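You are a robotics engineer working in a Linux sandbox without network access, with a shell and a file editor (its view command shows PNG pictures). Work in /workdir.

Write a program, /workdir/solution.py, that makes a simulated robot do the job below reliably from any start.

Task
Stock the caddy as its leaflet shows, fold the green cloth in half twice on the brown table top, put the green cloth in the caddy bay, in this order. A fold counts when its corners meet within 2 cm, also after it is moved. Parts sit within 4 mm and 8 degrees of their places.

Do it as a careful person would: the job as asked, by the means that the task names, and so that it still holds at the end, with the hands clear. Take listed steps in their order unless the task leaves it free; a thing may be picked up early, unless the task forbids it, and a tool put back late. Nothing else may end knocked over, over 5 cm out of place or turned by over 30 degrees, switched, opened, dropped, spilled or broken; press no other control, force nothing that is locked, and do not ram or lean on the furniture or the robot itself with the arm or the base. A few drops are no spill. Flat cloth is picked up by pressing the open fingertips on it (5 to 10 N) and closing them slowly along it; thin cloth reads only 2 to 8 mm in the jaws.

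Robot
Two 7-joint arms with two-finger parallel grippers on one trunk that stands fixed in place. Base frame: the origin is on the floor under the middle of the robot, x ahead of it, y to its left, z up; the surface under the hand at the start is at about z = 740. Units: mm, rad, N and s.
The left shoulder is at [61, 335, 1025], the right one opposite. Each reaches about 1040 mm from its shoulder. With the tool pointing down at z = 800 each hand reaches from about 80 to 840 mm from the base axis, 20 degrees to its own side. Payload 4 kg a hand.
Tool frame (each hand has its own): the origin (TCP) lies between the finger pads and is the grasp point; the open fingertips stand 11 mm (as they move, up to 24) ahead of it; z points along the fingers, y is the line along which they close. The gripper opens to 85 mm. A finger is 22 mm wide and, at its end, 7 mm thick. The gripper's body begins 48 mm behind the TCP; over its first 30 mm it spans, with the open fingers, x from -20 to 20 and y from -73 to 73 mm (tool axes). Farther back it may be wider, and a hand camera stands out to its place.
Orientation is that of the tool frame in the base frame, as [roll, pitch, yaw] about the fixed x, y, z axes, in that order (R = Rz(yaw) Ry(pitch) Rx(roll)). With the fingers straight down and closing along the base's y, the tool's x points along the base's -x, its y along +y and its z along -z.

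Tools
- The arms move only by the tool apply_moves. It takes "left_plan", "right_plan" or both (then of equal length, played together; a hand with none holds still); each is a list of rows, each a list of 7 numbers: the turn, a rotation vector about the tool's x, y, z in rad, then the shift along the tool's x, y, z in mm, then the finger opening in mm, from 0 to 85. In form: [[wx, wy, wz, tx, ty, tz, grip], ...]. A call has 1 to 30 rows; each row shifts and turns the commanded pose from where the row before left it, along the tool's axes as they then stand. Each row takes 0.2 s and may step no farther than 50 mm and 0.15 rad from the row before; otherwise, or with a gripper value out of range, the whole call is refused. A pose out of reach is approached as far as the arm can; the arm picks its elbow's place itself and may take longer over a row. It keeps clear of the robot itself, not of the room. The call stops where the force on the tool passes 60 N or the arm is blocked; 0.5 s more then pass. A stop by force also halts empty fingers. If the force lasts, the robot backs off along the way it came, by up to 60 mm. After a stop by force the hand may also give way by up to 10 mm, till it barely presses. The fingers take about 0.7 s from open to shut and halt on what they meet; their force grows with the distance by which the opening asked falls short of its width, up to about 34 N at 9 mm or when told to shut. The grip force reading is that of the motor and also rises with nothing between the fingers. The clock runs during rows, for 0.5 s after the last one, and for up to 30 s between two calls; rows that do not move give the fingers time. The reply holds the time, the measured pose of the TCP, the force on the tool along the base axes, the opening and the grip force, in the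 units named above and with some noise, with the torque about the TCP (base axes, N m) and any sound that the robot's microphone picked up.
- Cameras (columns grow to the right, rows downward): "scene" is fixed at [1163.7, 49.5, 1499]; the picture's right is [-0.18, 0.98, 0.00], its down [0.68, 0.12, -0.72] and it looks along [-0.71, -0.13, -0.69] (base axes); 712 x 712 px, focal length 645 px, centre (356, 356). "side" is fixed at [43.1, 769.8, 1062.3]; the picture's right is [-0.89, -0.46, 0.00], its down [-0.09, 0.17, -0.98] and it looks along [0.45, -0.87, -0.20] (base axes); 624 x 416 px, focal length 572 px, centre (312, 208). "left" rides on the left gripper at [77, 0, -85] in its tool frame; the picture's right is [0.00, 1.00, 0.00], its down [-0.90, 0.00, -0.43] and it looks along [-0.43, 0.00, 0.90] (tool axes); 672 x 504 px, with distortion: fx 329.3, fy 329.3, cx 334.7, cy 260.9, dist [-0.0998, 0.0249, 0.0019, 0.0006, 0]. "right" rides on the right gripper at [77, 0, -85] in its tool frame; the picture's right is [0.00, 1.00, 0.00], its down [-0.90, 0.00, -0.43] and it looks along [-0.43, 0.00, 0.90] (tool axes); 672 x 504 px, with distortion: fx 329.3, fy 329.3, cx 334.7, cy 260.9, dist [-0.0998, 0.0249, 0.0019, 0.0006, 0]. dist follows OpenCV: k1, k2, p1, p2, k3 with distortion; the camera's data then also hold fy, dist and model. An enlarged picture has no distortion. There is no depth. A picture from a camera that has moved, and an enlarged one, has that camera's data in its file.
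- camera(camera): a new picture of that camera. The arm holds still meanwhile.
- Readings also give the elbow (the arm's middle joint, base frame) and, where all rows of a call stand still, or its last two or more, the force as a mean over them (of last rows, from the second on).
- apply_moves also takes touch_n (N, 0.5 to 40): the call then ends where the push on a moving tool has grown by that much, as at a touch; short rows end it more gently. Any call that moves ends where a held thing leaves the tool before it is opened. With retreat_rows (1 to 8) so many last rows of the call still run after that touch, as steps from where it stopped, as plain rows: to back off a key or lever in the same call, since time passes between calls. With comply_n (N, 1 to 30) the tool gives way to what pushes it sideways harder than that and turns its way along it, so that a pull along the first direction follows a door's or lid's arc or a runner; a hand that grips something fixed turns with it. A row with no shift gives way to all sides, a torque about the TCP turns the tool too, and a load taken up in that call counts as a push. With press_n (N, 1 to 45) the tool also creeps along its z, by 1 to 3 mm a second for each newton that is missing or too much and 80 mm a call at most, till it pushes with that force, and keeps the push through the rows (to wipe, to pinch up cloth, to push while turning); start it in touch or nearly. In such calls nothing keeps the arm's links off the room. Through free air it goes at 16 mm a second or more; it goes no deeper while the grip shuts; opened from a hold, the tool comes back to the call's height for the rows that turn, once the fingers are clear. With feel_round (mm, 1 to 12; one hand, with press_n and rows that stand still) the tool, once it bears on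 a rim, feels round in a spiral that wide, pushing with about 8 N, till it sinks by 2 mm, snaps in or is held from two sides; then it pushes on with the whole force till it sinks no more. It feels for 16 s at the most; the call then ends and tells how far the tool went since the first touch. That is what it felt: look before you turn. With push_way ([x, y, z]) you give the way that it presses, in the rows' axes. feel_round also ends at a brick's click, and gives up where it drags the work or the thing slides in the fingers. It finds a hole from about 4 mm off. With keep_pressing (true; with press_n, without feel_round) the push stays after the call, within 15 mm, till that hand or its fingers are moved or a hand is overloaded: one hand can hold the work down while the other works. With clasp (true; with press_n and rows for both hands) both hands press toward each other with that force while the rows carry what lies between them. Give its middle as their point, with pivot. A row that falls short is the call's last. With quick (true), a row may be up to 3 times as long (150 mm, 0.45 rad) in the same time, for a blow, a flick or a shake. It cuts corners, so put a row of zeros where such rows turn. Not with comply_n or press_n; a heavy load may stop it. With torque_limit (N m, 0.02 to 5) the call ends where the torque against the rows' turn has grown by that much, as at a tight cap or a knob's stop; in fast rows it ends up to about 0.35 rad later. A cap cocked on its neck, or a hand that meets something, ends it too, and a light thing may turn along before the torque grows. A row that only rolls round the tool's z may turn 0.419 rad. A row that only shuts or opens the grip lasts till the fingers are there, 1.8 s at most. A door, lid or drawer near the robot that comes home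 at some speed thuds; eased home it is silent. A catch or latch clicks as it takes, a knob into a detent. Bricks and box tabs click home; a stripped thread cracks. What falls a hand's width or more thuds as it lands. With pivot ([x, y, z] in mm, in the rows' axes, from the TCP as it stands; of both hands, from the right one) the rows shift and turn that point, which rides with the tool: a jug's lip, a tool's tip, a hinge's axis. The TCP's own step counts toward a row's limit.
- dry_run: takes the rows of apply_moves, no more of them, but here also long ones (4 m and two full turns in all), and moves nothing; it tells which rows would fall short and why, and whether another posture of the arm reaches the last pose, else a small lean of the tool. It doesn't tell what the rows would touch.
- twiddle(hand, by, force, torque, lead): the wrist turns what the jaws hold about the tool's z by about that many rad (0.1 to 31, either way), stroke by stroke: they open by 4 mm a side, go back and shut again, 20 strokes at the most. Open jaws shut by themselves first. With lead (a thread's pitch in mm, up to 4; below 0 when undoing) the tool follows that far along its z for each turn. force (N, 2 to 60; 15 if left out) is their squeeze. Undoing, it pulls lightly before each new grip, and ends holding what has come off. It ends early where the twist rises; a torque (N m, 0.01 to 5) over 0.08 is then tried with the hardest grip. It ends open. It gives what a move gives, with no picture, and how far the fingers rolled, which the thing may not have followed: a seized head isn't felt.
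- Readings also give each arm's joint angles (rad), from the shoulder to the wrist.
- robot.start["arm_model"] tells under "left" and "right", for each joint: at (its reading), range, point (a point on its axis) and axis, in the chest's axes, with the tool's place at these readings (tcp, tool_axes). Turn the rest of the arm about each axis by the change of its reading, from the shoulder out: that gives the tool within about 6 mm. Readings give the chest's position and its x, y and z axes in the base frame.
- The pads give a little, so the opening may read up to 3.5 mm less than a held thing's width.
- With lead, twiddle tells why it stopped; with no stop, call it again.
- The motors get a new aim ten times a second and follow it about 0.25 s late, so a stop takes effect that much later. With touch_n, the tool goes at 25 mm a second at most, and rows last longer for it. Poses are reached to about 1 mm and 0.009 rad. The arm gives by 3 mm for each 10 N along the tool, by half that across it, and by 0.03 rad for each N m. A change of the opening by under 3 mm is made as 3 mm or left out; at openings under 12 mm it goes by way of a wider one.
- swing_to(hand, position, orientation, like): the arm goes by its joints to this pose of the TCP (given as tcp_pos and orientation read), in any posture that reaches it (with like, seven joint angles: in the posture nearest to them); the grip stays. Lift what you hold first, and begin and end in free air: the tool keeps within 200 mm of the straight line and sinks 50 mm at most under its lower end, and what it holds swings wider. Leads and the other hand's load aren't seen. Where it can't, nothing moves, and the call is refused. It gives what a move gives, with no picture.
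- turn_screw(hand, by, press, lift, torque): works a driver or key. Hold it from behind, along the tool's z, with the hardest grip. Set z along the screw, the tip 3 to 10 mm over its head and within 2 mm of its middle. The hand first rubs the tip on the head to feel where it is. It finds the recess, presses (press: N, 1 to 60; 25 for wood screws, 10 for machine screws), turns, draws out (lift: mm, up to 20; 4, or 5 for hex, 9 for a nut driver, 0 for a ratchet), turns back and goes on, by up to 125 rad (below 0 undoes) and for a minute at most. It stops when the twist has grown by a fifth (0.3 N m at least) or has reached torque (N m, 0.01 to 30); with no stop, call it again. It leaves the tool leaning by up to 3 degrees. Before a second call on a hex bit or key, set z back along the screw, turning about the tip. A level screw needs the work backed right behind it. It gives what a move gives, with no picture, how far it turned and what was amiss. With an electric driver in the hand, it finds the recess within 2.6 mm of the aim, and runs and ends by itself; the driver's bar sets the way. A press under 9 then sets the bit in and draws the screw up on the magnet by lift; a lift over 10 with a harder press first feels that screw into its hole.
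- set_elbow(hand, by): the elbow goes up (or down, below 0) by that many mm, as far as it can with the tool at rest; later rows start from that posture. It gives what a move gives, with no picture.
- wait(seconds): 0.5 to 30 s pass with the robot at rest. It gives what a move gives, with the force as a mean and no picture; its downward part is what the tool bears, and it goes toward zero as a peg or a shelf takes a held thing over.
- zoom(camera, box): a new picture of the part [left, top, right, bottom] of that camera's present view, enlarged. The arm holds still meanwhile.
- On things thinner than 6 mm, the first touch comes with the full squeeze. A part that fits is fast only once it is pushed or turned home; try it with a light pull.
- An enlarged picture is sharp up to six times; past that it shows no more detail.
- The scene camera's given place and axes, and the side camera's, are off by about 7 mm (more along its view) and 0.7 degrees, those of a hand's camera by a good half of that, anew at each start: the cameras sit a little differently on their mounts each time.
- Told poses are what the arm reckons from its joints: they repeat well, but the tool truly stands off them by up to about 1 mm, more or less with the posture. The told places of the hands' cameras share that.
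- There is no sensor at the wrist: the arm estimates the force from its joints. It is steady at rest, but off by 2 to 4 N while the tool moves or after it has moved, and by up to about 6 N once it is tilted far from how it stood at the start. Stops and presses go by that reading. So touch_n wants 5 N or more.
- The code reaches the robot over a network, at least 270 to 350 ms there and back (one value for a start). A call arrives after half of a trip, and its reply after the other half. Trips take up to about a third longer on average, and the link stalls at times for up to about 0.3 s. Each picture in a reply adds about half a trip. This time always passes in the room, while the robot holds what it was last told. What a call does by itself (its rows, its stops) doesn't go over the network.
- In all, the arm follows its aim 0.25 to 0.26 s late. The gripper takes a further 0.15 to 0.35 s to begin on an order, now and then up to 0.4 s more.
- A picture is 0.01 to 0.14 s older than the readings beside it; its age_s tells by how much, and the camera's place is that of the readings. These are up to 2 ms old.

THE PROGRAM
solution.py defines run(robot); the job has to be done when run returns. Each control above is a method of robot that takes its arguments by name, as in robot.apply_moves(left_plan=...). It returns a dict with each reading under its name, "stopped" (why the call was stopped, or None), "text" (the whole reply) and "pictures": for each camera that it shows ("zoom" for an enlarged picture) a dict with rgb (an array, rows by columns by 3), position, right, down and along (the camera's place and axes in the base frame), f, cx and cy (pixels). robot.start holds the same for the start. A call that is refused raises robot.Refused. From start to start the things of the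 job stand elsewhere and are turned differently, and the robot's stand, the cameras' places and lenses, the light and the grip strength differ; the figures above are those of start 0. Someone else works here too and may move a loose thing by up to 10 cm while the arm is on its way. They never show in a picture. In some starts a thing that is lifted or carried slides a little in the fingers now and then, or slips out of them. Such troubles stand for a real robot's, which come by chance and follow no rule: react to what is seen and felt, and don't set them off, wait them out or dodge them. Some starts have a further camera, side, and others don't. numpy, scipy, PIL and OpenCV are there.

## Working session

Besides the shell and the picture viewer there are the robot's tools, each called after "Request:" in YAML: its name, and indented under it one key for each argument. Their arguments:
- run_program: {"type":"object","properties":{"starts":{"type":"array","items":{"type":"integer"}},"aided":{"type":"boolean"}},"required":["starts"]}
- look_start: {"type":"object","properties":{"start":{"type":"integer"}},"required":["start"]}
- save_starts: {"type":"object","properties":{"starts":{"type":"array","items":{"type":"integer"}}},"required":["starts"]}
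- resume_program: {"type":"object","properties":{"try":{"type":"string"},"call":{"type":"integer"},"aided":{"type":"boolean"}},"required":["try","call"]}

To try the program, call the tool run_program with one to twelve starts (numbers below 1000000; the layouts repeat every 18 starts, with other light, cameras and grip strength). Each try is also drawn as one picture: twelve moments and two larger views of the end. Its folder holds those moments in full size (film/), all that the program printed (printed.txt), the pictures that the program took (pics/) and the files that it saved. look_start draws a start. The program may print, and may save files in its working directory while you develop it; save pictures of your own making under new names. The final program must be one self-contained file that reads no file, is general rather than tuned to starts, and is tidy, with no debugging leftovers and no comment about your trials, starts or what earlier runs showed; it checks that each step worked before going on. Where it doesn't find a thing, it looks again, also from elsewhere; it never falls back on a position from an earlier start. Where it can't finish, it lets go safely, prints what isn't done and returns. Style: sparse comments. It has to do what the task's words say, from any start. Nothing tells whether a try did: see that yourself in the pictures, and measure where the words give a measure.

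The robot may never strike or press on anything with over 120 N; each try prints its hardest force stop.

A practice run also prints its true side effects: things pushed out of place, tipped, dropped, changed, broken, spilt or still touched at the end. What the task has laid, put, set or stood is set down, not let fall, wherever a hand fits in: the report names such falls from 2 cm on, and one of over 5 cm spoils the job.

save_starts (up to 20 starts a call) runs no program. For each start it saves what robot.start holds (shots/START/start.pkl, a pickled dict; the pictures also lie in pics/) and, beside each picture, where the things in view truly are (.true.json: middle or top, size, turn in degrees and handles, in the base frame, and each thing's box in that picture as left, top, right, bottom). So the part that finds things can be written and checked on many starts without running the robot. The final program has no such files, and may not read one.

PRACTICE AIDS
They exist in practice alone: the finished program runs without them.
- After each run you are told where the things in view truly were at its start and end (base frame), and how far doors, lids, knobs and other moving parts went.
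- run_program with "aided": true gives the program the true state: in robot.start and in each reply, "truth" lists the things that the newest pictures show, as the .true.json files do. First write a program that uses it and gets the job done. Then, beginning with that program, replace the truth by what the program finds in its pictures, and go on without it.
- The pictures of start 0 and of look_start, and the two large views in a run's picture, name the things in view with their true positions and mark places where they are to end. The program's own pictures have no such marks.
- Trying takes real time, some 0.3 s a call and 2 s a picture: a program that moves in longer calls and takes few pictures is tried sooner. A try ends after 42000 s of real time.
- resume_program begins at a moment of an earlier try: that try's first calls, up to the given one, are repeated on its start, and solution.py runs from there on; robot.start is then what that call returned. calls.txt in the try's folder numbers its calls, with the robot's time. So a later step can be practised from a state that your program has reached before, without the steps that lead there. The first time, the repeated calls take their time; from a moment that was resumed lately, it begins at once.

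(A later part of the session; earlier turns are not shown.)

Request:
run_program:
  starts: [451,469,455,473,439,457,441,445,435,449,452,450]
  aided: true

```text
start 451: the program ran to its end; ended at 338 s after 161 calls; force stops 0; side effects: none; picture: runs/051_start451/film.png
truly, at the start (base frame, mm): blue caddy middle [617.0, -213.0, 773.0], turned -86.0 degrees; filler tub middle [536.0, -36.0, 761.0], turned -29.0 degrees; roller sleeve middle [692.0, -16.0, 778.0], turned 94.0 degrees; stain bottle middle [608.0, -17.0, 773.0], turned 150.0 degrees; green cloth middle [673.0, 227.0, 742.0], its own corners [[555.0, 15.0, 741.0], [810.0, 69.0, 741.0], [796.0, 418.0, 742.0], [495.0, 375.0, 741.0]], 99% lying open; brown table top top [780.0, 325.0, 740.0], turned -90.0 degrees; caddy bay top [652.0, -211.0, 746.0], turned -86.0 degrees; white mailer right inner wall middle [590.0, 487.0, 741.0], turned to 0.0 degrees (shut 90.0, open 0.0); white mailer right wall top middle [590.0, 519.0, 741.0], turned to 0.0 degrees (shut 90.0, open 0.0); white mailer right front ear middle [505.0, 560.0, 741.0], turned to -0.0 degrees (shut 90.0, open 0.0); white mailer right outer wall middle [590.0, 552.0, 741.0], turned to -0.0 degrees (shut 90.0, open 0.0)
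truly, at the end (base frame, mm): blue caddy middle [617.0, -213.0, 773.0], turned -86.0 degrees; filler tub middle [485.0, -162.0, 767.0], turned -78.0 degrees; roller sleeve middle [491.0, -228.0, 800.0], turned 69.0 degrees; stain bottle middle [496.0, -285.0, 779.0], turned -145.0 degrees; green cloth middle [659.0, -213.0, 754.0], its own corners [[742.0, -136.0, 749.0], [733.0, -140.0, 752.0], [736.0, -132.0, 747.0], [735.0, -133.0, 749.0]], 24% lying open; brown table top top [780.0, 325.0, 740.0], turned -90.0 degrees; caddy bay top [652.0, -211.0, 746.0], turned -86.0 degrees; white mailer right front ear middle [505.0, 560.0, 741.0], turned to -0.0 degrees (shut 90.0, open 0.0); white mailer right inner wall middle [590.0, 487.0, 741.0], turned to 0.0 degrees (shut 90.0, open 0.0); white mailer right wall top middle [590.0, 519.0, 741.0], turned to 0.0 degrees (shut 90.0, open 0.0); white mailer right outer wall middle [590.0, 552.0, 741.0], turned to -0.0 degrees (shut 90.0, open 0.0); white mailer front wall middle [504.0, 670.0, 741.0], turned to 0.0 degrees (shut 90.0, open 0.0); white mailer middle [590.0, 670.0, 741.0], turned -90.0 degrees; white mailer left front ear middle [505.0, 780.0, 741.0], turned to -0.0 degrees (shut 90.0, open 0.0)
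truly, parts that move: white mailer right inner wall turns from 90 (shut) to 0 (open) degrees: 0 at the start, 0 to 0 on the way, 0 at the end; white mailer right wall top turns from 90 (shut) to 0 (open) degrees: 0 at the start, 0 to 0 on the way, 0 at the end; white mailer right front ear turns from 90 (shut) to 0 (open) degrees: -0 at the start, -0 to -0 on the way, -0 at the end; white mailer right outer wall turns from 90 (shut) to 0 (open) degrees: -0 at the start, -0 to -0 on the way, -0 at the end; white mailer front wall turns from 90 (shut) to 0 (open) degrees: 0 at the start, 0 to 0 on the way, 0 at the end; white mailer right back ear turns from 90 (shut) to 0 (open) degrees: 0 at the start, 0 to 0 on the way, 0 at the end; white mailer left front ear turns from 90 (shut) to 0 (open) degrees: -0 at the start, -0 to -0 on the way, -0 at the end; white mailer back wall turns from 90 (shut) to 0 (open) degrees: -0 at the start, -0 to -0 on the way, -0 at the end

start 469: the program ran to its end; ended at 339 s after 161 calls; force stops 0; side effects: none; picture: runs/051_start469/film.png
truly, at the start (base frame, mm): blue caddy middle [617.0, -213.0, 773.0], turned -86.0 degrees; filler tub middle [536.0, -36.0, 761.0], turned -29.0 degrees; roller sleeve middle [692.0, -16.0, 778.0], turned 94.0 degrees; stain bottle middle [608.0, -17.0, 773.0], turned 150.0 degrees; green cloth middle [673.0, 227.0, 742.0], its own corners [[555.0, 15.0, 741.0], [810.0, 69.0, 741.0], [796.0, 418.0, 742.0], [495.0, 375.0, 741.0]], 99% lying open; brown table top top [780.0, 325.0, 740.0], turned -90.0 degrees; caddy bay top [652.0, -211.0, 746.0], turned -86.0 degrees
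truly, at the end (base frame, mm): blue caddy middle [617.0, -213.0, 773.0], turned -86.0 degrees; filler tub middle [486.0, -163.0, 767.0], turned -78.0 degrees; roller sleeve middle [490.0, -229.0, 800.0], turned 69.0 degrees; stain bottle middle [495.0, -285.0, 779.0], turned -148.0 degrees; green cloth middle [665.0, -214.0, 754.0], its own corners [[743.0, -129.0, 749.0], [739.0, -138.0, 752.0], [735.0, -129.0, 747.0], [736.0, -132.0, 748.0]], 26% lying open; brown table top top [780.0, 325.0, 740.0], turned -90.0 degrees; caddy bay top [652.0, -211.0, 746.0], turned -86.0 degrees; white mailer right front ear middle [505.0, 560.0, 741.0], turned to -0.0 degrees (shut 90.0, open 0.0); white mailer right inner wall middle [590.0, 487.0, 741.0], turned to 0.0 degrees (shut 90.0, open 0.0); white mailer right wall top middle [590.0, 519.0, 741.0], turned to 0.0 degrees (shut 90.0, open 0.0); white mailer right outer wall middle [590.0, 552.0, 741.0], turned to -0.0 degrees (shut 90.0, open 0.0); white mailer front wall middle [504.0, 670.0, 741.0], turned to 0.0 degrees (shut 90.0, open 0.0); white mailer middle [590.0, 670.0, 741.0], turned -90.0 degrees; white mailer right back ear middle [674.0, 560.0, 741.0], turned to 0.0 degrees (shut 90.0, open 0.0); white mailer left front ear middle [505.0, 780.0, 741.0], turned to -0.0 degrees (shut 90.0, open 0.0); white mailer back wall middle [676.0, 670.0, 741.0], turned to -0.0 degrees (shut 90.0, open 0.0)
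truly, parts that move: white mailer right front ear turns from 90 (shut) to 0 (open) degrees: -0 at the start, -0 to -0 on the way, -0 at the end; white mailer right inner wall turns from 90 (shut) to 0 (open) degrees: 0 at the start, 0 to 0 on the way, 0 at the end; white mailer right wall top turns from 90 (shut) to 0 (open) degrees: 0 at the start, 0 to 0 on the way, 0 at the end; white mailer right outer wall turns from 90 (shut) to 0 (open) degrees: -0 at the start, -0 to -0 on the way, -0 at the end; white mailer front wall turns from 90 (shut) to 0 (open) degrees: 0 at the start, 0 to 0 on the way, 0 at the end; white mailer right back ear turns from 90 (shut) to 0 (open) degrees: 0 at the start, 0 to 0 on the way, 0 at the end; white mailer left front ear turns from 90 (shut) to 0 (open) degrees: -0 at the start, -0 to -0 on the way, -0 at the end; white mailer back wall turns from 90 (shut) to 0 (open) degrees: -0 at the start, -0 to -0 on the way, -0 at the end

start 455: the program ran to its end; ended at 373 s after 179 calls; force stops 0; side effects: none; picture: runs/051_start455/film.png
truly, at the start (base frame, mm): blue caddy middle [610.0, -221.0, 773.0], turned -94.0 degrees; filler tub middle [632.0, -48.0, 761.0], turned -83.0 degrees; roller sleeve middle [514.0, -35.0, 778.0], turned -174.0 degrees; stain bottle middle [711.0, -20.0, 773.0], turned -94.0 degrees; green cloth middle [572.0, 241.0, 741.0], its own corners [[412.0, 51.0, 741.0], [717.0, 53.0, 741.0], [723.0, 418.0, 741.0], [418.0, 415.0, 741.0]], 100% lying open; brown table top top [730.0, 325.0, 740.0], turned -90.0 degrees; caddy bay top [645.0, -223.0, 746.0], turned -94.0 degrees; white mailer right inner wall middle [540.0, 487.0, 741.0], turned to 0.0 degrees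 (shut 90.0, open 0.0); white mailer right wall top middle [540.0, 519.0, 741.0], turned to 0.0 degrees (shut 90.0, open 0.0); white mailer right outer wall middle [540.0, 552.0, 741.0], turned to -0.0 degrees (shut 90.0, open 0.0); white mailer right front ear middle [455.0, 560.0, 741.0], turned to -0.0 degrees (shut 90.0, open 0.0); white mailer right back ear middle [624.0, 560.0, 741.0], turned to 0.0 degrees (shut 90.0, open 0.0)
truly, at the end (base frame, mm): blue caddy middle [610.0, -221.0, 773.0], turned -94.0 degrees; filler tub middle [487.0, -153.0, 767.0], turned -94.0 degrees; roller sleeve middle [482.0, -219.0, 800.0], turned 174.0 degrees; stain bottle middle [479.0, -275.0, 779.0], turned -37.0 degrees; green cloth middle [653.0, -237.0, 756.0], its own corners [[743.0, -156.0, 747.0], [731.0, -159.0, 751.0], [734.0, -169.0, 747.0], [731.0, -173.0, 749.0]], 25% lying open; brown table top top [730.0, 325.0, 740.0], turned -90.0 degrees; caddy bay top [645.0, -223.0, 746.0], turned -94.0 degrees; white mailer right front ear middle [455.0, 560.0, 741.0], turned to -0.0 degrees (shut 90.0, open 0.0); white mailer right inner wall middle [540.0, 487.0, 741.0], turned to 0.0 degrees (shut 90.0, open 0.0); white mailer right wall top middle [540.0, 519.0, 741.0], turned to 0.0 degrees (shut 90.0, open 0.0); white mailer right outer wall middle [540.0, 552.0, 741.0], turned to -0.0 degrees (shut 90.0, open 0.0); white mailer front wall middle [454.0, 670.0, 741.0], turned to 0.0 degrees (shut 90.0, open 0.0); white mailer middle [540.0, 670.0, 741.0], turned -90.0 degrees; white mailer right back ear middle [624.0, 560.0, 741.0], turned to 0.0 degrees (shut 90.0, open 0.0); white mailer back wall middle [626.0, 670.0, 741.0], turned to -0.0 degrees (shut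 90.0, open 0.0); white mailer right lid wing middle [711.0, 572.0, 741.0], turned to 0.0 degrees (shut 90.0, open 0.0)
truly, parts that move: white mailer right inner wall turns from 90 (shut) to 0 (open) degrees: 0 at the start, 0 to 0 on the way, 0 at the end; white mailer right wall top turns from 90 (shut) to 0 (open) degrees: 0 at the start, 0 to 0 on the way, 0 at the end; white mailer right outer wall turns from 90 (shut) to 0 (open) degrees: -0 at the start, -0 to -0 on the way, -0 at the end; white mailer right front ear turns from 90 (shut) to 0 (open) degrees: -0 at the start, -0 to -0 on the way, -0 at the end; white mailer right back ear turns from 90 (shut) to 0 (open) degrees: 0 at the start, 0 to 0 on the way, 0 at the end; white mailer front wall turns from 90 (shut) to 0 (open) degrees: 0 at the start, 0 to 0 on the way, 0 at the end; white mailer back wall turns from 90 (shut) to 0 (open) degrees: -0 at the start, -0 to -0 on the way, -0 at the end; white mailer right lid wing turns from 90 (shut) to 0 (open) degrees: 0 at the start, 0 to 0 on the way, 0 at the end

start 473: the program ran to its end; ended at 459 s after 227 calls; force stops 0; side effects: none; picture: runs/051_start473/film.png
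truly, at the start (base frame, mm): blue caddy middle [610.0, -221.0, 773.0], turned -94.0 degrees; filler tub middle [632.0, -48.0, 761.0], turned -83.0 degrees; roller sleeve middle [514.0, -35.0, 778.0], turned -174.0 degrees; stain bottle middle [711.0, -20.0, 773.0], turned -94.0 degrees; green cloth middle [572.0, 241.0, 741.0], its own corners [[412.0, 51.0, 741.0], [717.0, 53.0, 741.0], [723.0, 418.0, 741.0], [418.0, 415.0, 741.0]], 100% lying open; brown table top top [730.0, 325.0, 740.0], turned -90.0 degrees; caddy bay top [645.0, -223.0, 746.0], turned -94.0 degrees; white mailer right inner wall middle [540.0, 487.0, 741.0], turned to 0.0 degrees (shut 90.0, open 0.0); white mailer right wall top middle [540.0, 519.0, 741.0], turned to 0.0 degrees (shut 90.0, open 0.0)
truly, at the end (base frame, mm): blue caddy middle [524.0, -218.0, 773.0], turned -93.0 degrees; filler tub middle [401.0, -149.0, 767.0], turned 125.0 degrees; roller sleeve middle [396.0, -217.0, 800.0], turned 169.0 degrees; stain bottle middle [394.0, -273.0, 779.0], turned 26.0 degrees; green cloth middle [567.0, -226.0, 754.0], its own corners [[658.0, -148.0, 747.0], [650.0, -155.0, 751.0], [648.0, -152.0, 747.0], [644.0, -152.0, 748.0]], 24% lying open; brown table top top [730.0, 325.0, 740.0], turned -90.0 degrees; caddy bay top [559.0, -220.0, 746.0], turned -93.0 degrees; white mailer right front ear middle [455.0, 560.0, 741.0], turned to -0.0 degrees (shut 90.0, open 0.0); white mailer right inner wall middle [540.0, 487.0, 741.0], turned to 0.0 degrees (shut 90.0, open 0.0); white mailer right wall top middle [540.0, 519.0, 741.0], turned to 0.0 degrees (shut 90.0, open 0.0); white mailer right outer wall middle [540.0, 552.0, 741.0], turned to -0.0 degrees (shut 90.0, open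 0.0); white mailer front wall middle [454.0, 670.0, 741.0], turned to 0.0 degrees (shut 90.0, open 0.0); white mailer middle [540.0, 670.0, 741.0], turned -90.0 degrees; white mailer right back ear middle [624.0, 560.0, 741.0], turned to 0.0 degrees (shut 90.0, open 0.0); white mailer left front ear middle [455.0, 780.0, 741.0], turned to -0.0 degrees (shut 90.0, open 0.0); white mailer back wall middle [626.0, 670.0, 741.0], turned to -0.0 degrees (shut 90.0, open 0.0)
truly, parts that move: white mailer right inner wall turns from 90 (shut) to 0 (open) degrees: 0 at the start, 0 to 0 on the way, 0 at the end; white mailer right wall top turns from 90 (shut) to 0 (open) degrees: 0 at the start, 0 to 0 on the way, 0 at the end; white mailer right front ear turns from 90 (shut) to 0 (open) degrees: -0 at the start, -0 to -0 on the way, -0 at the end; white mailer right outer wall turns from 90 (shut) to 0 (open) degrees: -0 at the start, -0 to -0 on the way, -0 at the end; white mailer front wall turns from 90 (shut) to 0 (open) degrees: 0 at the start, 0 to 0 on the way, 0 at the end; white mailer right back ear turns from 90 (shut) to 0 (open) degrees: 0 at the start, 0 to 0 on the way, 0 at the end; white mailer left front ear turns from 90 (shut) to 0 (open) degrees: -0 at the start, -0 to -0 on the way, -0 at the end; white mailer back wall turns from 90 (shut) to 0 (open) degrees: -0 at the start, -0 to -0 on the way, -0 at the end

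start 439: the program ran to its end; ended at 300 s after 149 calls; force stops 0; side effects: none; picture: runs/051_start439/film.png
truly, at the start (base frame, mm): blue caddy middle [538.0, -224.0, 773.0], turned -89.0 degrees; filler tub middle [614.0, -35.0, 761.0], turned -85.0 degrees; roller sleeve middle [734.0, -25.0, 778.0], turned 23.0 degrees; stain bottle middle [514.0, -86.0, 773.0], turned -84.0 degrees; green cloth middle [545.0, 197.0, 741.0], its own corners [[389.0, 3.0, 741.0], [694.0, 12.0, 741.0], [691.0, 377.0, 741.0], [386.0, 368.0, 741.0]], 100% lying open; brown table top top [680.0, 325.0, 740.0], turned -90.0 degrees; caddy bay top [573.0, -223.0, 746.0], turned -89.0 degrees; leaflet middle [873.0, 107.0, 873.0], turned -91.0 degrees; white mailer right inner wall middle [490.0, 487.0, 741.0], turned to 0.0 degrees (shut 90.0, open 0.0); white mailer right wall top middle [490.0, 519.0, 741.0], turned to 0.0 degrees (shut 90.0, open 0.0)
truly, at the end (base frame, mm): blue caddy middle [537.0, -224.0, 773.0], turned -89.0 degrees; filler tub middle [408.0, -168.0, 767.0], turned -137.0 degrees; roller sleeve middle [409.0, -233.0, 800.0], turned 24.0 degrees; stain bottle middle [411.0, -290.0, 779.0], turned -104.0 degrees; green cloth middle [583.0, -229.0, 751.0], its own corners [[665.0, -143.0, 750.0], [658.0, -151.0, 752.0], [663.0, -150.0, 747.0], [659.0, -150.0, 749.0]], 27% lying open; brown table top top [680.0, 325.0, 740.0], turned -90.0 degrees; caddy bay top [572.0, -223.0, 746.0], turned -89.0 degrees; white mailer right front ear middle [405.0, 560.0, 741.0], turned to -0.0 degrees (shut 90.0, open 0.0); white mailer right inner wall middle [490.0, 487.0, 741.0], turned to 0.0 degrees (shut 90.0, open 0.0);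 white mailer right wall top middle [490.0, 519.0, 741.0], turned to 0.0 degrees (shut 90.0, open 0.0); white mailer right outer wall middle [490.0, 552.0, 741.0], turned to -0.0 degrees (shut 90.0, open 0.0); white mailer front wall middle [404.0, 670.0, 741.0], turned to 0.0 degrees (shut 90.0, open 0.0); white mailer right back ear middle [575.0, 560.0, 741.0], turned to 0.0 degrees (shut 90.0, open 0.0); white mailer middle [490.0, 670.0, 741.0], turned -90.0 degrees; white mailer back wall middle [576.0, 670.0, 741.0], turned to -0.0 degrees (shut 90.0, open 0.0); white mailer right lid wing middle [661.0, 571.0, 741.0], turned to 0.0 degrees (shut 90.0, open 0.0)
truly, parts that move: white mailer right inner wall turns from 90 (shut) to 0 (open) degrees: 0 at the start, 0 to 0 on the way, 0 at the end; white mailer right wall top turns from 90 (shut) to 0 (open) degrees: 0 at the start, 0 to 0 on the way, 0 at the end; white mailer right front ear turns from 90 (shut) to 0 (open) degrees: -0 at the start, -0 to -0 on the way, -0 at the end; white mailer right outer wall turns from 90 (shut) to 0 (open) degrees: -0 at the start, -0 to -0 on the way, -0 at the end; white mailer front wall turns from 90 (shut) to 0 (open) degrees: 0 at the start, 0 to 0 on the way, 0 at the end; white mailer right back ear turns from 90 (shut) to 0 (open) degrees: 0 at the start, 0 to 0 on the way, 0 at the end; white mailer back wall turns from 90 (shut) to 0 (open) degrees: -0 at the start, -0 to -0 on the way, -0 at the end; white mailer right lid wing turns from 90 (shut) to 0 (open) degrees: 0 at the start, 0 to 0 on the way, 0 at the end

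start 457: the program ran to its end; ended at 311 s after 149 calls; force stops 0; side effects: none; picture: runs/051_start457/film.png
truly, at the start (base frame, mm): blue caddy middle [538.0, -224.0, 773.0], turned -89.0 degrees; filler tub middle [614.0, -35.0, 761.0], turned -85.0 degrees; roller sleeve middle [734.0, -25.0, 778.0], turned 23.0 degrees; stain bottle middle [514.0, -86.0, 773.0], turned -84.0 degrees; green cloth middle [545.0, 197.0, 741.0], its own corners [[389.0, 3.0, 741.0], [694.0, 12.0, 741.0], [691.0, 377.0, 741.0], [386.0, 368.0, 741.0]], 100% lying open; brown table top top [680.0, 325.0, 740.0], turned -90.0 degrees; caddy bay top [573.0, -223.0, 746.0], turned -89.0 degrees; white mailer right inner wall middle [490.0, 487.0, 741.0], turned to 0.0 degrees (shut 90.0, open 0.0); leaflet middle [873.0, 107.0, 873.0], turned -91.0 degrees; white mailer right wall top middle [490.0, 519.0, 741.0], turned to 0.0 degrees (shut 90.0, open 0.0)
truly, at the end (base frame, mm): blue caddy middle [538.0, -224.0, 773.0], turned -89.0 degrees; filler tub middle [409.0, -166.0, 767.0], turned -137.0 degrees; roller sleeve middle [409.0, -233.0, 800.0], turned 47.0 degrees; stain bottle middle [411.0, -289.0, 779.0], turned -105.0 degrees; green cloth middle [581.0, -229.0, 755.0], its own corners [[671.0, -152.0, 747.0], [661.0, -157.0, 751.0], [656.0, -152.0, 747.0], [653.0, -154.0, 749.0]], 24% lying open; brown table top top [680.0, 325.0, 740.0], turned -90.0 degrees; caddy bay top [573.0, -223.0, 746.0], turned -89.0 degrees; white mailer right front ear middle [405.0, 560.0, 741.0], turned to -0.0 degrees (shut 90.0, open 0.0); white mailer right inner wall middle [490.0, 487.0, 741.0], turned to 0.0 degrees (shut 90.0, open 0.0);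 white mailer right wall top middle [490.0, 519.0, 741.0], turned to 0.0 degrees (shut 90.0, open 0.0); white mailer right outer wall middle [490.0, 552.0, 741.0], turned to -0.0 degrees (shut 90.0, open 0.0); white mailer front wall middle [404.0, 670.0, 741.0], turned to 0.0 degrees (shut 90.0, open 0.0); white mailer right back ear middle [575.0, 560.0, 741.0], turned to 0.0 degrees (shut 90.0, open 0.0); white mailer middle [490.0, 670.0, 741.0], turned -90.0 degrees; white mailer back wall middle [576.0, 670.0, 741.0], turned to -0.0 degrees (shut 90.0, open 0.0); white mailer right lid wing middle [661.0, 571.0, 741.0], turned to 0.0 degrees (shut 90.0, open 0.0)
truly, parts that move: white mailer right inner wall turns from 90 (shut) to 0 (open) degrees: 0 at the start, 0 to 0 on the way, 0 at the end; white mailer right wall top turns from 90 (shut) to 0 (open) degrees: 0 at the start, 0 to 0 on the way, 0 at the end; white mailer right front ear turns from 90 (shut) to 0 (open) degrees: -0 at the start, -0 to -0 on the way, -0 at the end; white mailer right outer wall turns from 90 (shut) to 0 (open) degrees: -0 at the start, -0 to -0 on the way, -0 at the end; white mailer front wall turns from 90 (shut) to 0 (open) degrees: 0 at the start, 0 to 0 on the way, 0 at the end; white mailer right back ear turns from 90 (shut) to 0 (open) degrees: 0 at the start, 0 to 0 on the way, 0 at the end; white mailer back wall turns from 90 (shut) to 0 (open) degrees: -0 at the start, -0 to -0 on the way, -0 at the end; white mailer right lid wing turns from 90 (shut) to 0 (open) degrees: 0 at the start, 0 to 0 on the way, 0 at the end

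start 441: the program ran to its end; ended at 307 s after 149 calls; force stops 0; side effects: none; picture: runs/051_start441/film.png
truly, at the start (base frame, mm): blue caddy middle [604.0, -321.0, 773.0], turned -92.0 degrees; filler tub middle [782.0, -122.0, 761.0], turned 38.0 degrees; roller sleeve middle [479.0, -118.0, 778.0], turned 3.0 degrees; stain bottle middle [594.0, -117.0, 773.0], turned 131.0 degrees; green cloth middle [594.0, 123.0, 741.0], its own corners [[485.0, -100.0, 741.0], [780.0, -24.0, 741.0], [697.0, 331.0, 741.0], [402.0, 255.0, 741.0]], 100% lying open; brown table top top [730.0, 225.0, 740.0], turned -90.0 degrees; caddy bay top [639.0, -322.0, 746.0], turned -92.0 degrees; white mailer right inner wall middle [540.0, 387.0, 741.0], turned to 0.0 degrees (shut 90.0, open 0.0); white mailer right wall top middle [540.0, 419.0, 741.0], turned to 0.0 degrees (shut 90.0, open 0.0); white mailer right outer wall middle [540.0, 452.0, 741.0], turned to -0.0 degrees (shut 90.0, open 0.0); white mailer right front ear middle [455.0, 460.0, 741.0], turned to -0.0 degrees (shut 90.0, open 0.0); white mailer right back ear middle [624.0, 460.0, 741.0], turned to 0.0 degrees (shut 90.0, open 0.0)
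truly, at the end (base frame, mm): blue caddy middle [603.0, -321.0, 773.0], turned -92.0 degrees; filler tub middle [478.0, -256.0, 767.0], turned -9.0 degrees; roller sleeve middle [475.0, -323.0, 800.0], turned -35.0 degrees; stain bottle middle [473.0, -380.0, 779.0], turned -154.0 degrees; green cloth middle [648.0, -329.0, 753.0], its own corners [[734.0, -252.0, 750.0], [727.0, -256.0, 752.0], [732.0, -253.0, 747.0], [726.0, -253.0, 749.0]], 26% lying open; brown table top top [730.0, 225.0, 740.0], turned -90.0 degrees; caddy bay top [638.0, -322.0, 746.0], turned -92.0 degrees; white mailer right front ear middle [455.0, 460.0, 741.0], turned to -0.0 degrees (shut 90.0, open 0.0); white mailer right outer wall middle [540.0, 452.0, 741.0], turned to -0.0 degrees (shut 90.0, open 0.0); white mailer right wall top middle [540.0, 419.0, 741.0], turned to 0.0 degrees (shut 90.0, open 0.0); white mailer middle [540.0, 570.0, 741.0], turned -90.0 degrees; white mailer right inner wall middle [540.0, 387.0, 741.0], turned to 0.0 degrees (shut 90.0, open 0.0); white mailer right back ear middle [624.0, 460.0, 741.0], turned to 0.0 degrees (shut 90.0, open 0.0); white mailer back wall middle [626.0, 570.0, 741.0], turned to -0.0 degrees (shut 90.0, open 0.0); white mailer left back ear middle [624.0, 680.0, 741.0], turned to 0.0 degrees (shut 90.0, open 0.0); white mailer right lid wing middle [711.0, 472.0, 741.0], turned to 0.0 degrees (shut 90.0, open 0.0)
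truly, parts that move: white mailer right inner wall turns from 90 (shut) to 0 (open) degrees: 0 at the start, 0 to 0 on the way, 0 at the end; white mailer right wall top turns from 90 (shut) to 0 (open) degrees: 0 at the start, 0 to 0 on the way, 0 at the end; white mailer right outer wall turns from 90 (shut) to 0 (open) degrees: -0 at the start, -0 to -0 on the way, -0 at the end; white mailer right front ear turns from 90 (shut) to 0 (open) degrees: -0 at the start, -0 to -0 on the way, -0 at the end; white mailer right back ear turns from 90 (shut) to 0 (open) degrees: 0 at the start, 0 to 0 on the way, 0 at the end; white mailer back wall turns from 90 (shut) to 0 (open) degrees: -0 at the start, -0 to -0 on the way, -0 at the end; white mailer right lid wing turns from 90 (shut) to 0 (open) degrees: 0 at the start, 0 to 0 on the way, 0 at the end; white mailer lid turns from 90 (shut) to 0 (open) degrees: -0 at the start, -0 to -0 on the way, -0 at the end

start 445: the program ran to its end; ended at 299 s after 149 calls; force stops 0; side effects: none; picture: runs/051_start445/film.png
truly, at the start (base frame, mm): blue caddy middle [600.0, -366.0, 773.0], turned -93.0 degrees; filler tub middle [566.0, -213.0, 761.0], turned -97.0 degrees; roller sleeve middle [642.0, -174.0, 778.0], turned 138.0 degrees; stain bottle middle [476.0, -198.0, 773.0], turned 135.0 degrees; green cloth middle [586.0, 109.0, 741.0], its own corners [[454.0, -101.0, 741.0], [756.0, -57.0, 741.0], [711.0, 305.0, 741.0], [409.0, 261.0, 741.0]], 100% lying open; brown table top top [730.0, 175.0, 740.0], turned -90.0 degrees; caddy bay top [635.0, -368.0, 746.0], turned -93.0 degrees; white mailer right inner wall middle [540.0, 337.0, 741.0], turned to 0.0 degrees (shut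 90.0, open 0.0); white mailer right wall top middle [540.0, 369.0, 741.0], turned to 0.0 degrees (shut 90.0, open 0.0); white mailer right front ear middle [455.0, 410.0, 741.0], turned to -0.0 degrees (shut 90.0, open 0.0); white mailer right outer wall middle [540.0, 402.0, 741.0], turned to -0.0 degrees (shut 90.0, open 0.0)
truly, at the end (base frame, mm): blue caddy middle [600.0, -366.0, 773.0], turned -93.0 degrees; filler tub middle [476.0, -299.0, 767.0], turned -167.0 degrees; roller sleeve middle [472.0, -365.0, 800.0], turned 120.0 degrees; stain bottle middle [471.0, -421.0, 779.0], turned -154.0 degrees; green cloth middle [645.0, -376.0, 755.0], its own corners [[733.0, -300.0, 748.0], [722.0, -306.0, 752.0], [728.0, -300.0, 747.0], [721.0, -300.0, 749.0]], 25% lying open; brown table top top [730.0, 175.0, 740.0], turned -90.0 degrees; caddy bay top [635.0, -368.0, 746.0], turned -93.0 degrees; white mailer front wall middle [454.0, 520.0, 741.0], turned to 0.0 degrees (shut 90.0, open 0.0); white mailer right front ear middle [455.0, 410.0, 741.0], turned to -0.0 degrees (shut 90.0, open 0.0); white mailer middle [540.0, 520.0, 741.0], turned -90.0 degrees; white mailer left front ear middle [455.0, 630.0, 741.0], turned to -0.0 degrees (shut 90.0, open 0.0); white mailer right outer wall middle [540.0, 402.0, 741.0], turned to -0.0 degrees (shut 90.0, open 0.0); white mailer right wall top middle [540.0, 369.0, 741.0], turned to 0.0 degrees (shut 90.0, open 0.0); white mailer right inner wall middle [540.0, 337.0, 741.0], turned to 0.0 degrees (shut 90.0, open 0.0); white mailer left outer wall middle [540.0, 638.0, 741.0], turned to -0.0 degrees (shut 90.0, open 0.0); white mailer back wall middle [626.0, 520.0, 741.0], turned to -0.0 degrees (shut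 90.0, open 0.0)
truly, parts that move: white mailer right inner wall turns from 90 (shut) to 0 (open) degrees: 0 at the start, 0 to 0 on the way, 0 at the end; white mailer right wall top turns from 90 (shut) to 0 (open) degrees: 0 at the start, 0 to 0 on the way, 0 at the end; white mailer right front ear turns from 90 (shut) to 0 (open) degrees: -0 at the start, -0 to -0 on the way, -0 at the end; white mailer right outer wall turns from 90 (shut) to 0 (open) degrees: -0 at the start, -0 to -0 on the way, -0 at the end; white mailer front wall turns from 90 (shut) to 0 (open) degrees: 0 at the start, 0 to 0 on the way, 0 at the end; white mailer left front ear turns from 90 (shut) to 0 (open) degrees: -0 at the start, -0 to -0 on the way, -0 at the end; white mailer left outer wall turns from 90 (shut) to 0 (open) degrees: -0 at the start, -0 to -0 on the way, -0 at the end; white mailer left wall top turns from 90 (shut) to 0 (open) degrees: 0 at the start, 0 to 0 on the way, 0 at the end

start 435: the program ran to its end; ended at 469 s after 277 calls; force stops 0; side effects: none; picture: runs/051_start435/film.png
truly, at the start (base frame, mm): blue caddy middle [586.0, -272.0, 773.0], turned 98.0 degrees; filler tub middle [480.0, -79.0, 761.0], turned -69.0 degrees; roller sleeve middle [788.0, -63.0, 778.0], turned -115.0 degrees; stain bottle middle [580.0, -102.0, 773.0], turned 115.0 degrees; green cloth middle [553.0, 152.0, 741.0], its own corners [[400.0, -44.0, 741.0], [705.0, -30.0, 741.0], [697.0, 334.0, 741.0], [393.0, 321.0, 741.0]], 100% lying open; brown table top top [730.0, 275.0, 740.0], turned -90.0 degrees; caddy bay top [551.0, -276.0, 746.0], turned 98.0 degrees; white mailer right inner wall middle [540.0, 437.0, 741.0],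 turned to 0.0 degrees (shut 90.0, open 0.0); white mailer right wall top middle [540.0, 469.0, 741.0], turned to 0.0 degrees (shut 90.0, open 0.0)
truly, at the end (base frame, mm): blue caddy middle [666.0, -237.0, 773.0], turned 98.0 degrees; filler tub middle [632.0, -241.0, 767.0], turned -28.0 degrees; roller sleeve middle [788.0, -63.0, 778.0], turned -115.0 degrees; stain bottle middle [580.0, -102.0, 773.0], turned 115.0 degrees; green cloth middle [553.0, 152.0, 741.0], its own corners [[400.0, -44.0, 741.0], [705.0, -30.0, 741.0], [697.0, 334.0, 741.0], [393.0, 321.0, 741.0]], 100% lying open; brown table top top [730.0, 275.0, 740.0], turned -90.0 degrees; caddy bay top [632.0, -242.0, 746.0], turned 98.0 degrees; white mailer right front ear middle [455.0, 510.0, 741.0], turned to -0.0 degrees (shut 90.0, open 0.0); white mailer front wall middle [454.0, 620.0, 741.0], turned to 0.0 degrees (shut 90.0, open 0.0); white mailer right wall top middle [540.0, 469.0, 741.0], turned to 0.0 degrees (shut 90.0, open 0.0); white mailer right outer wall middle [540.0, 502.0, 741.0], turned to -0.0 degrees (shut 90.0, open 0.0); white mailer right inner wall middle [540.0, 437.0, 741.0], turned to 0.0 degrees (shut 90.0, open 0.0); white mailer middle [540.0, 620.0, 741.0], turned -90.0 degrees; white mailer right back ear middle [624.0, 510.0, 741.0], turned to 0.0 degrees (shut 90.0, open 0.0); white mailer left front ear middle [455.0, 730.0, 741.0], turned to -0.0 degrees (shut 90.0, open 0.0); white mailer back wall middle [626.0, 620.0, 741.0], turned to -0.0 degrees (shut 90.0, open 0.0)
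truly, parts that move: white mailer right inner wall turns from 90 (shut) to 0 (open) degrees: 0 at the start, 0 to 0 on the way, 0 at the end; white mailer right wall top turns from 90 (shut) to 0 (open) degrees: 0 at the start, 0 to 0 on the way, 0 at the end; white mailer right front ear turns from 90 (shut) to 0 (open) degrees: -0 at the start, -0 to -0 on the way, -0 at the end; white mailer front wall turns from 90 (shut) to 0 (open) degrees: 0 at the start, 0 to 0 on the way, 0 at the end; white mailer right outer wall turns from 90 (shut) to 0 (open) degrees: -0 at the start, -0 to -0 on the way, -0 at the end; white mailer right back ear turns from 90 (shut) to 0 (open) degrees: 0 at the start, 0 to 0 on the way, 0 at the end; white mailer left front ear turns from 90 (shut) to 0 (open) degrees: -0 at the start, -0 to -0 on the way, -0 at the end; white mailer back wall turns from 90 (shut) to 0 (open) degrees: -0 at the start, -0 to -0 on the way, -0 at the end
Stopped, because the filler tub could not be seated. Not done: seat the filler tub, seat the roller sleeve, seat the stain bottle, fold the cloth once, fold it again, lay it in the bay.

start 449: the program ran to its end; ended at 295 s after 149 calls; force stops 0; side effects: none; picture: runs/051_start449/film.png
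truly, at the start (base frame, mm): blue caddy middle [545.0, -367.0, 773.0], turned -89.0 degrees; filler tub middle [631.0, -197.0, 761.0], turned 122.0 degrees; roller sleeve middle [479.0, -162.0, 778.0], turned -133.0 degrees; stain bottle middle [405.0, -229.0, 773.0], turned -40.0 degrees; green cloth middle [557.0, 68.0, 741.0], its own corners [[380.0, -107.0, 741.0], [684.0, -132.0, 741.0], [722.0, 231.0, 741.0], [418.0, 255.0, 741.0]], 100% lying open; brown table top top [680.0, 175.0, 740.0], turned -90.0 degrees; caddy bay top [580.0, -367.0, 746.0], turned -89.0 degrees; white mailer right inner wall middle [490.0, 337.0, 741.0], turned to 0.0 degrees (shut 90.0, open 0.0)
truly, at the end (base frame, mm): blue caddy middle [545.0, -367.0, 773.0], turned -89.0 degrees; filler tub middle [418.0, -309.0, 767.0], turned 86.0 degrees; roller sleeve middle [418.0, -375.0, 800.0], turned -162.0 degrees; stain bottle middle [419.0, -431.0, 779.0], turned -25.0 degrees; green cloth middle [591.0, -376.0, 754.0], its own corners [[678.0, -288.0, 747.0], [670.0, -298.0, 750.0], [664.0, -297.0, 747.0], [658.0, -297.0, 748.0]], 26% lying open; brown table top top [680.0, 175.0, 740.0], turned -90.0 degrees; caddy bay top [580.0, -367.0, 746.0], turned -89.0 degrees; white mailer front wall middle [404.0, 520.0, 741.0], turned to 0.0 degrees (shut 90.0, open 0.0); white mailer right front ear middle [405.0, 410.0, 741.0], turned to -0.0 degrees (shut 90.0, open 0.0); white mailer middle [490.0, 520.0, 741.0], turned -90.0 degrees; white mailer right outer wall middle [490.0, 402.0, 741.0], turned to -0.0 degrees (shut 90.0, open 0.0); white mailer left front ear middle [405.0, 630.0, 741.0], turned to -0.0 degrees (shut 90.0, open 0.0); white mailer right wall top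 middle [490.0, 369.0, 741.0], turned to 0.0 degrees (shut 90.0, open 0.0); white mailer right inner wall middle [490.0, 337.0, 741.0], turned to 0.0 degrees (shut 90.0, open 0.0); white mailer left outer wall middle [490.0, 638.0, 741.0], turned to -0.0 degrees (shut 90.0, open 0.0); white mailer back wall middle [576.0, 520.0, 741.0], turned to -0.0 degrees (shut 90.0, open 0.0)
truly, parts that move: white mailer right inner wall turns from 90 (shut) to 0 (open) degrees: 0 at the start, 0 to 0 on the way, 0 at the end; white mailer front wall turns from 90 (shut) to 0 (open) degrees: 0 at the start, 0 to 0 on the way, 0 at the end; white mailer right front ear turns from 90 (shut) to 0 (open) degrees: -0 at the start, -0 to -0 on the way, -0 at the end; white mailer right outer wall turns from 90 (shut) to 0 (open) degrees: -0 at the start, -0 to -0 on the way, -0 at the end; white mailer left front ear turns from 90 (shut) to 0 (open) degrees: -0 at the start, -0 to -0 on the way, -0 at the end; white mailer right wall top turns from 90 (shut) to 0 (open) degrees: 0 at the start, 0 to 0 on the way, 0 at the end; white mailer left outer wall turns from 90 (shut) to 0 (open) degrees: -0 at the start, -0 to -0 on the way, -0 at the end; white mailer back wall turns from 90 (shut) to 0 (open) degrees: -0 at the start, -0 to -0 on the way, -0 at the end

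start 452: the program ran to its end; ended at 323 s after 152 calls; force stops 0; side effects: none; picture: runs/051_start452/film.png
truly, at the start (base frame, mm): blue caddy middle [559.0, -338.0, 773.0], turned 87.0 degrees; filler tub middle [486.0, -115.0, 761.0], turned -24.0 degrees; roller sleeve middle [725.0, -141.0, 778.0], turned 81.0 degrees; stain bottle middle [561.0, -146.0, 773.0], turned -150.0 degrees; green cloth middle [531.0, 128.0, 741.0], its own corners [[332.0, -22.0, 741.0], [630.0, -87.0, 741.0], [716.0, 267.0, 741.0], [418.0, 332.0, 741.0]], 100% lying open; brown table top top [680.0, 225.0, 740.0], turned -90.0 degrees; caddy bay top [524.0, -336.0, 746.0], turned 87.0 degrees; white mailer right inner wall middle [490.0, 387.0, 741.0], turned to 0.0 degrees (shut 90.0, open 0.0); white mailer right wall top middle [490.0, 419.0, 741.0], turned to 0.0 degrees (shut 90.0, open 0.0); white mailer right outer wall middle [490.0, 452.0, 741.0], turned to -0.0 degrees (shut 90.0, open 0.0); white mailer right back ear middle [574.0, 460.0, 741.0], turned to 0.0 degrees (shut 90.0, open 0.0)
truly, at the end (base frame, mm): blue caddy middle [559.0, -337.0, 773.0], turned 87.0 degrees; filler tub middle [683.0, -404.0, 767.0], turned 87.0 degrees; roller sleeve middle [686.0, -338.0, 800.0], turned 138.0 degrees; stain bottle middle [689.0, -282.0, 779.0], turned 98.0 degrees; green cloth middle [537.0, -349.0, 755.0], its own corners [[626.0, -267.0, 747.0], [617.0, -271.0, 751.0], [615.0, -275.0, 747.0], [609.0, -275.0, 749.0]], 25% lying open; brown table top top [680.0, 225.0, 740.0], turned -90.0 degrees; caddy bay top [524.0, -335.0, 746.0], turned 87.0 degrees; white mailer right front ear middle [405.0, 460.0, 741.0], turned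 to -0.0 degrees (shut 90.0, open 0.0); white mailer front wall middle [404.0, 570.0, 741.0], turned to 0.0 degrees (shut 90.0, open 0.0); white mailer right outer wall middle [490.0, 452.0, 741.0], turned to -0.0 degrees (shut 90.0, open 0.0); white mailer right wall top middle [490.0, 419.0, 741.0], turned to 0.0 degrees (shut 90.0, open 0.0); white mailer middle [490.0, 570.0, 741.0], turned -90.0 degrees; white mailer right inner wall middle [490.0, 387.0, 741.0], turned to 0.0 degrees (shut 90.0, open 0.0); white mailer right back ear middle [574.0, 460.0, 741.0], turned to 0.0 degrees (shut 90.0, open 0.0); white mailer left front ear middle [405.0, 680.0, 741.0], turned to -0.0 degrees (shut 90.0, open 0.0); white mailer back wall middle [576.0, 570.0, 741.0], turned to -0.0 degrees (shut 90.0, open 0.0)
truly, parts that move: white mailer right inner wall turns from 90 (shut) to 0 (open) degrees: 0 at the start, 0 to 0 on the way, 0 at the end; white mailer right wall top turns from 90 (shut) to 0 (open) degrees: 0 at the start, 0 to 0 on the way, 0 at the end; white mailer right outer wall turns from 90 (shut) to 0 (open) degrees: -0 at the start, -0 to -0 on the way, -0 at the end; white mailer right back ear turns from 90 (shut) to 0 (open) degrees: 0 at the start, 0 to 0 on the way, 0 at the end; white mailer right front ear turns from 90 (shut) to 0 (open) degrees: -0 at the start, -0 to -0 on the way, -0 at the end; white mailer front wall turns from 90 (shut) to 0 (open) degrees: 0 at the start, 0 to 0 on the way, 0 at the end; white mailer left front ear turns from 90 (shut) to 0 (open) degrees: -0 at the start, -0 to -0 on the way, -0 at the end; white mailer back wall turns from 90 (shut) to 0 (open) degrees: -0 at the start, -0 to -0 on the way, -0 at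 the end

start 450: the program ran to its end; ended at 316 s after 150 calls; force stops 0; side effects: none; picture: runs/051_start450/film.png
truly, at the start (base frame, mm): blue caddy middle [570.0, -308.0, 773.0], turned -90.0 degrees; filler tub middle [717.0, -26.0, 761.0], turned 116.0 degrees; roller sleeve middle [703.0, -115.0, 778.0], turned -26.0 degrees; stain bottle middle [401.0, -156.0, 773.0], turned 150.0 degrees; green cloth middle [547.0, 122.0, 741.0], its own corners [[386.0, -67.0, 741.0], [691.0, -67.0, 741.0], [699.0, 298.0, 741.0], [394.0, 298.0, 741.0]], 100% lying open; brown table top top [680.0, 225.0, 740.0], turned -90.0 degrees; caddy bay top [605.0, -308.0, 746.0], turned -90.0 degrees; white mailer right inner wall middle [490.0, 387.0, 741.0], turned to 0.0 degrees (shut 90.0, open 0.0); white mailer right wall top middle [490.0, 419.0, 741.0], turned to 0.0 degrees (shut 90.0, open 0.0)
truly, at the end (base frame, mm): blue caddy middle [570.0, -308.0, 773.0], turned -90.0 degrees; filler tub middle [443.0, -250.0, 767.0], turned -78.0 degrees; roller sleeve middle [442.0, -315.0, 800.0], turned -101.0 degrees; stain bottle middle [443.0, -372.0, 779.0], turned -173.0 degrees; green cloth middle [620.0, -320.0, 756.0], its own corners [[697.0, -231.0, 748.0], [691.0, -237.0, 751.0], [693.0, -241.0, 747.0], [688.0, -243.0, 749.0]], 24% lying open; brown table top top [680.0, 225.0, 740.0], turned -90.0 degrees; caddy bay top [605.0, -308.0, 746.0], turned -90.0 degrees; white mailer right front ear middle [405.0, 460.0, 741.0], turned to -0.0 degrees (shut 90.0, open 0.0); white mailer front wall middle [404.0, 570.0, 741.0], turned to 0.0 degrees (shut 90.0, open 0.0); white mailer right outer wall middle [490.0, 452.0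, 741.0], turned to -0.0 degrees (shut 90.0, open 0.0); white mailer right wall top middle [490.0, 419.0, 741.0], turned to 0.0 degrees (shut 90.0, open 0.0); white mailer middle [490.0, 570.0, 741.0], turned -90.0 degrees; white mailer right inner wall middle [490.0, 387.0, 741.0], turned to 0.0 degrees (shut 90.0, open 0.0); white mailer right back ear middle [574.0, 460.0, 741.0], turned to 0.0 degrees (shut 90.0, open 0.0); white mailer left front ear middle [405.0, 680.0, 741.0], turned to -0.0 degrees (shut 90.0, open 0.0); white mailer back wall middle [576.0, 570.0, 741.0], turned to -0.0 degrees (shut 90.0, open 0.0)
truly, parts that move: white mailer right inner wall turns from 90 (shut) to 0 (open) degrees: 0 at the start, 0 to 0 on the way, 0 at the end; white mailer right wall top turns from 90 (shut) to 0 (open) degrees: 0 at the start, 0 to 0 on the way, 0 at the end; white mailer right front ear turns from 90 (shut) to 0 (open) degrees: -0 at the start, -0 to -0 on the way, -0 at the end; white mailer front wall turns from 90 (shut) to 0 (open) degrees: 0 at the start, 0 to 0 on the way, 0 at the end; white mailer right outer wall turns from 90 (shut) to 0 (open) degrees: -0 at the start, -0 to -0 on the way, -0 at the end; white mailer right back ear turns from 90 (shut) to 0 (open) degrees: 0 at the start, 0 to 0 on the way, 0 at the end; white mailer left front ear turns from 90 (shut) to 0 (open) degrees: -0 at the start, -0 to -0 on the way, -0 at the end; white mailer back wall turns from 90 (shut) to 0 (open) degrees: -0 at the start, -0 to -0 on the way, -0 at the end
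```

```bash
cd /workdir
cut -c1-170 runs/051_start435/log.txt | head -90; wc -l runs/051_start435/log.txt
```

```text
STEP find the caddy t 0.0 wall 0
    flat filler [0. 0. 1.] 0.96 1.96
    flat roller [0. 0. 1.] 0.84 1.48
    flat stain  [0. 0. 1.] 0.92 1.78
   spot [0. 0. 1.] filler pic 2 err [-0.5  1.   0. ] tilt 0 t 26.2
   spot [0. 0. 1.] roller pic 2 err [4.2 4.6 0. ] tilt 0 t 26.2
   spot [0. 0. 1.] stain  pic 2 err [-0.  2.  0.] tilt 0 t 26.2
STEP seat the filler tub t 26.2 wall 87
  grasp merit 60
   measure 1.00 0.98 filler pic 3 err [-0.3  0.5  0. ] tilt 0 t 32.4
   measure 0.97 0.99 filler pic 4 err [-0.3  0.7  0. ] tilt 0 t 34.2
grip filler tub 47.9 20.8 tilt 0.0 yaw 3.67
   measure 1.00 0.99 filler pic 5 err [-0.7  1.5  0. ] tilt 0 t 40.1
  route 9 9 48 48 48 48 48 48 48 48 48
STOP stopped in row 6 (right hand): the held thing left the tool; the commanded pose is now the measured one
MISHAP a move was stopped: stopped in row 6 (right hand): the held thing left the tool; the commanded pose is now the measured one
  caddy None
  caddy [80.7 35.   0. ]
    flat filler [0. 0. 1.] 0.99 1.99
    flat roller [0. 0. 1.] 0.86 1.5
    flat stain  [0. 0. 1.] 0.96 1.82
   spot [0. 0. 1.] filler pic 9 err [-0.4  0.6  0. ] tilt 0 t 56.8
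   spot [0. 0. 1.] roller pic 9 err [5.5 2.  0. ] tilt 0 t 56.8
   spot [0. 0. 1.] stain  pic 9 err [0.6 0.4 0. ] tilt 0 t 56.8
  grasp merit 59
   measure 0.98 0.98 filler pic 10 err [-0.3  0.8  0. ] tilt 0 t 61.8
   measure 0.97 0.99 filler pic 11 err [-0.3  0.9  0. ] tilt 0 t 63.6
grip filler tub 48.3 20.9 tilt 0.0 yaw 2.36
   measure 1.00 0.98 filler pic 12 err [-0.5  1.9  0. ] tilt 0 t 69.5
MISHAP the seat of the filler tub is out of reach
  route 22 48 48 48 48 9 9 48 48 48 48
STOP stopped in row 7 (right hand): the force on the tool changed by as much as was asked; the commanded pose now lies on the row's line, as far along as the tool got
  caddy [-0.3  0.3  0. ]
    flat filler [0. 0. 1.] 0.93 1.93
    flat roller [0.3 0.9 0. ] 0.77 1.08
    lean roller 0.0 0.5 [-0.2 -0.3  0.9]
    flat stain  [0. 0. 1.] 0.83 1.34
   spot [0. 0. 1.] filler pic 16 err [-0.3  0.9  0. ] tilt 0 t 95.8
   spot [-0.3 -0.9  0. ] roller pic 16 err [  9.   27.4 -21. ] tilt 0 t 95.8
   spot [0. 0. 1.] stain  pic 16 err [-0.1  0.9  0. ] tilt 0 t 95.8
  grasp merit 60
   measure 1.00 0.94 filler pic 17 err [-0.6  1.1  0. ] tilt 0 t 102.1
   measure 0.98 0.96 filler pic 18 err [-0.2  1.1  0. ] tilt 0 t 104.0
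grip filler tub 48.6 23.0 tilt 0.0 yaw 3.4
   measure 1.00 0.98 filler pic 19 err [-0.5  1.3  0. ] tilt 0 t 110.4
MISHAP the seat of the filler tub is out of reach
  route 48 48 48 48 48 48 48 48 48 48 48
STOP stopped in row 7 (right hand): the force on the tool changed by as much as was asked; the commanded pose now lies on the row's line, as far along as the tool got
  caddy [-0.1  0.1  0. ]
    flat filler [0. 0. 1.] 0.93 1.93
    flat roller [0.3 0.9 0. ] 0.76 1.08
    lean roller 0.0 0.0 [ 0.3  0.8 -0.5]
    flat stain  [0. 0. 1.] 0.81 1.31
   spot [0. 0. 1.] filler pic 23 err [0.5 1.7 0. ] tilt 0 t 136.4
   spot [-0.4 -0.9  0. ] roller pic 23 err [  9.1  28.2 -21. ] tilt 0 t 136.4
   spot [0. 0. 1.] stain  pic 23 err [-0.3  1.   0. ] tilt 0 t 136.4
  grasp merit 60
   measure 0.98 0.94 filler pic 24 err [0.3 2.  0. ] tilt 0 t 142.4
   measure 0.98 0.96 filler pic 25 err [0.3 1.7 0. ] tilt 0 t 144.2
grip filler tub 48.6 23.1 tilt 0.0 yaw 3.4
   measure 1.00 0.98 filler pic 26 err [0.  1.7 0. ] tilt 0 t 150.4
MISHAP the seat of the filler tub is out of reach
  route 48 48 48 48 48 48 48 48 48 48 48
STOP stopped in row 7 (right hand): the force on the tool changed by as much as was asked; the commanded pose now lies on the row's line, as far along as the tool got
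  caddy [ 0.1 -0.1  0. ]
    flat filler [0. 0. 1.] 0.93 1.93
    flat roller [0.3 0.9 0. ] 0.76 1.08
    lean roller 0.0 0.0 [ 0.3  0.8 -0.5]
    flat stain  [0. 0. 1.] 0.85 1.4
   spot [0. 0. 1.] filler pic 30 err [-0.2  1.1  0. ] tilt 0 t 174.5
   spot [-0.3 -1.   0. ] roller pic 30 err [  7.4  23.9 -21. ] tilt 0 t 174.5
   spot [0. 0. 1.] stain  pic 30 err [-0.4  0.9  0. ] tilt 0 t 174.5
  grasp merit 60
   measure 1.00 0.95 filler pic 31 err [-0.5  1.7  0. ] tilt 0 t 180.5
   measure 0.98 0.96 filler pic 32 err [-0.2  1.4  0. ] tilt 0 t 182.4
grip filler tub 48.6 23.1 tilt 0.0 yaw 3.4
   measure 1.00 0.98 filler pic 33 err [-0.5  1.6  0. ] tilt 0 t 188.8
MISHAP the seat of the filler tub is out of reach
  route 48 48 48 48 48 48 48 48 48 48 48
STOP stopped in row 5 (right hand): the held thing left the tool; the commanded pose is now the measured one
MISHAP a move was stopped: stopped in row 5 (right hand): the held thing left the tool; the commanded pose is now the measured one
  caddy [-0.1 -0.1  0. ]
    flat filler [0. 0. 1.] 0.92 1.92
    flat roller [0.4 0.9 0. ] 0.76 1.09
    lean roller 0.0 0.0 [0.3 0.9 0. ]
    flat stain  [0. 0. 1.] 0.83 1.29
   spot [0. 0. 1.] filler pic 38 err [-0.7  0.8  0. ] tilt 0 t 207.2
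   spot [-0.3 -0.9  0. ] roller pic 38 err [  8.2  27.8 -21. ] tilt 0 t 207.2
   spot [0. 0. 1.] stain  pic 38 err [-0.2  0.8  0. ] tilt 0 t 207.2
  grasp merit 60
199 runs/051_start435/log.txt
```

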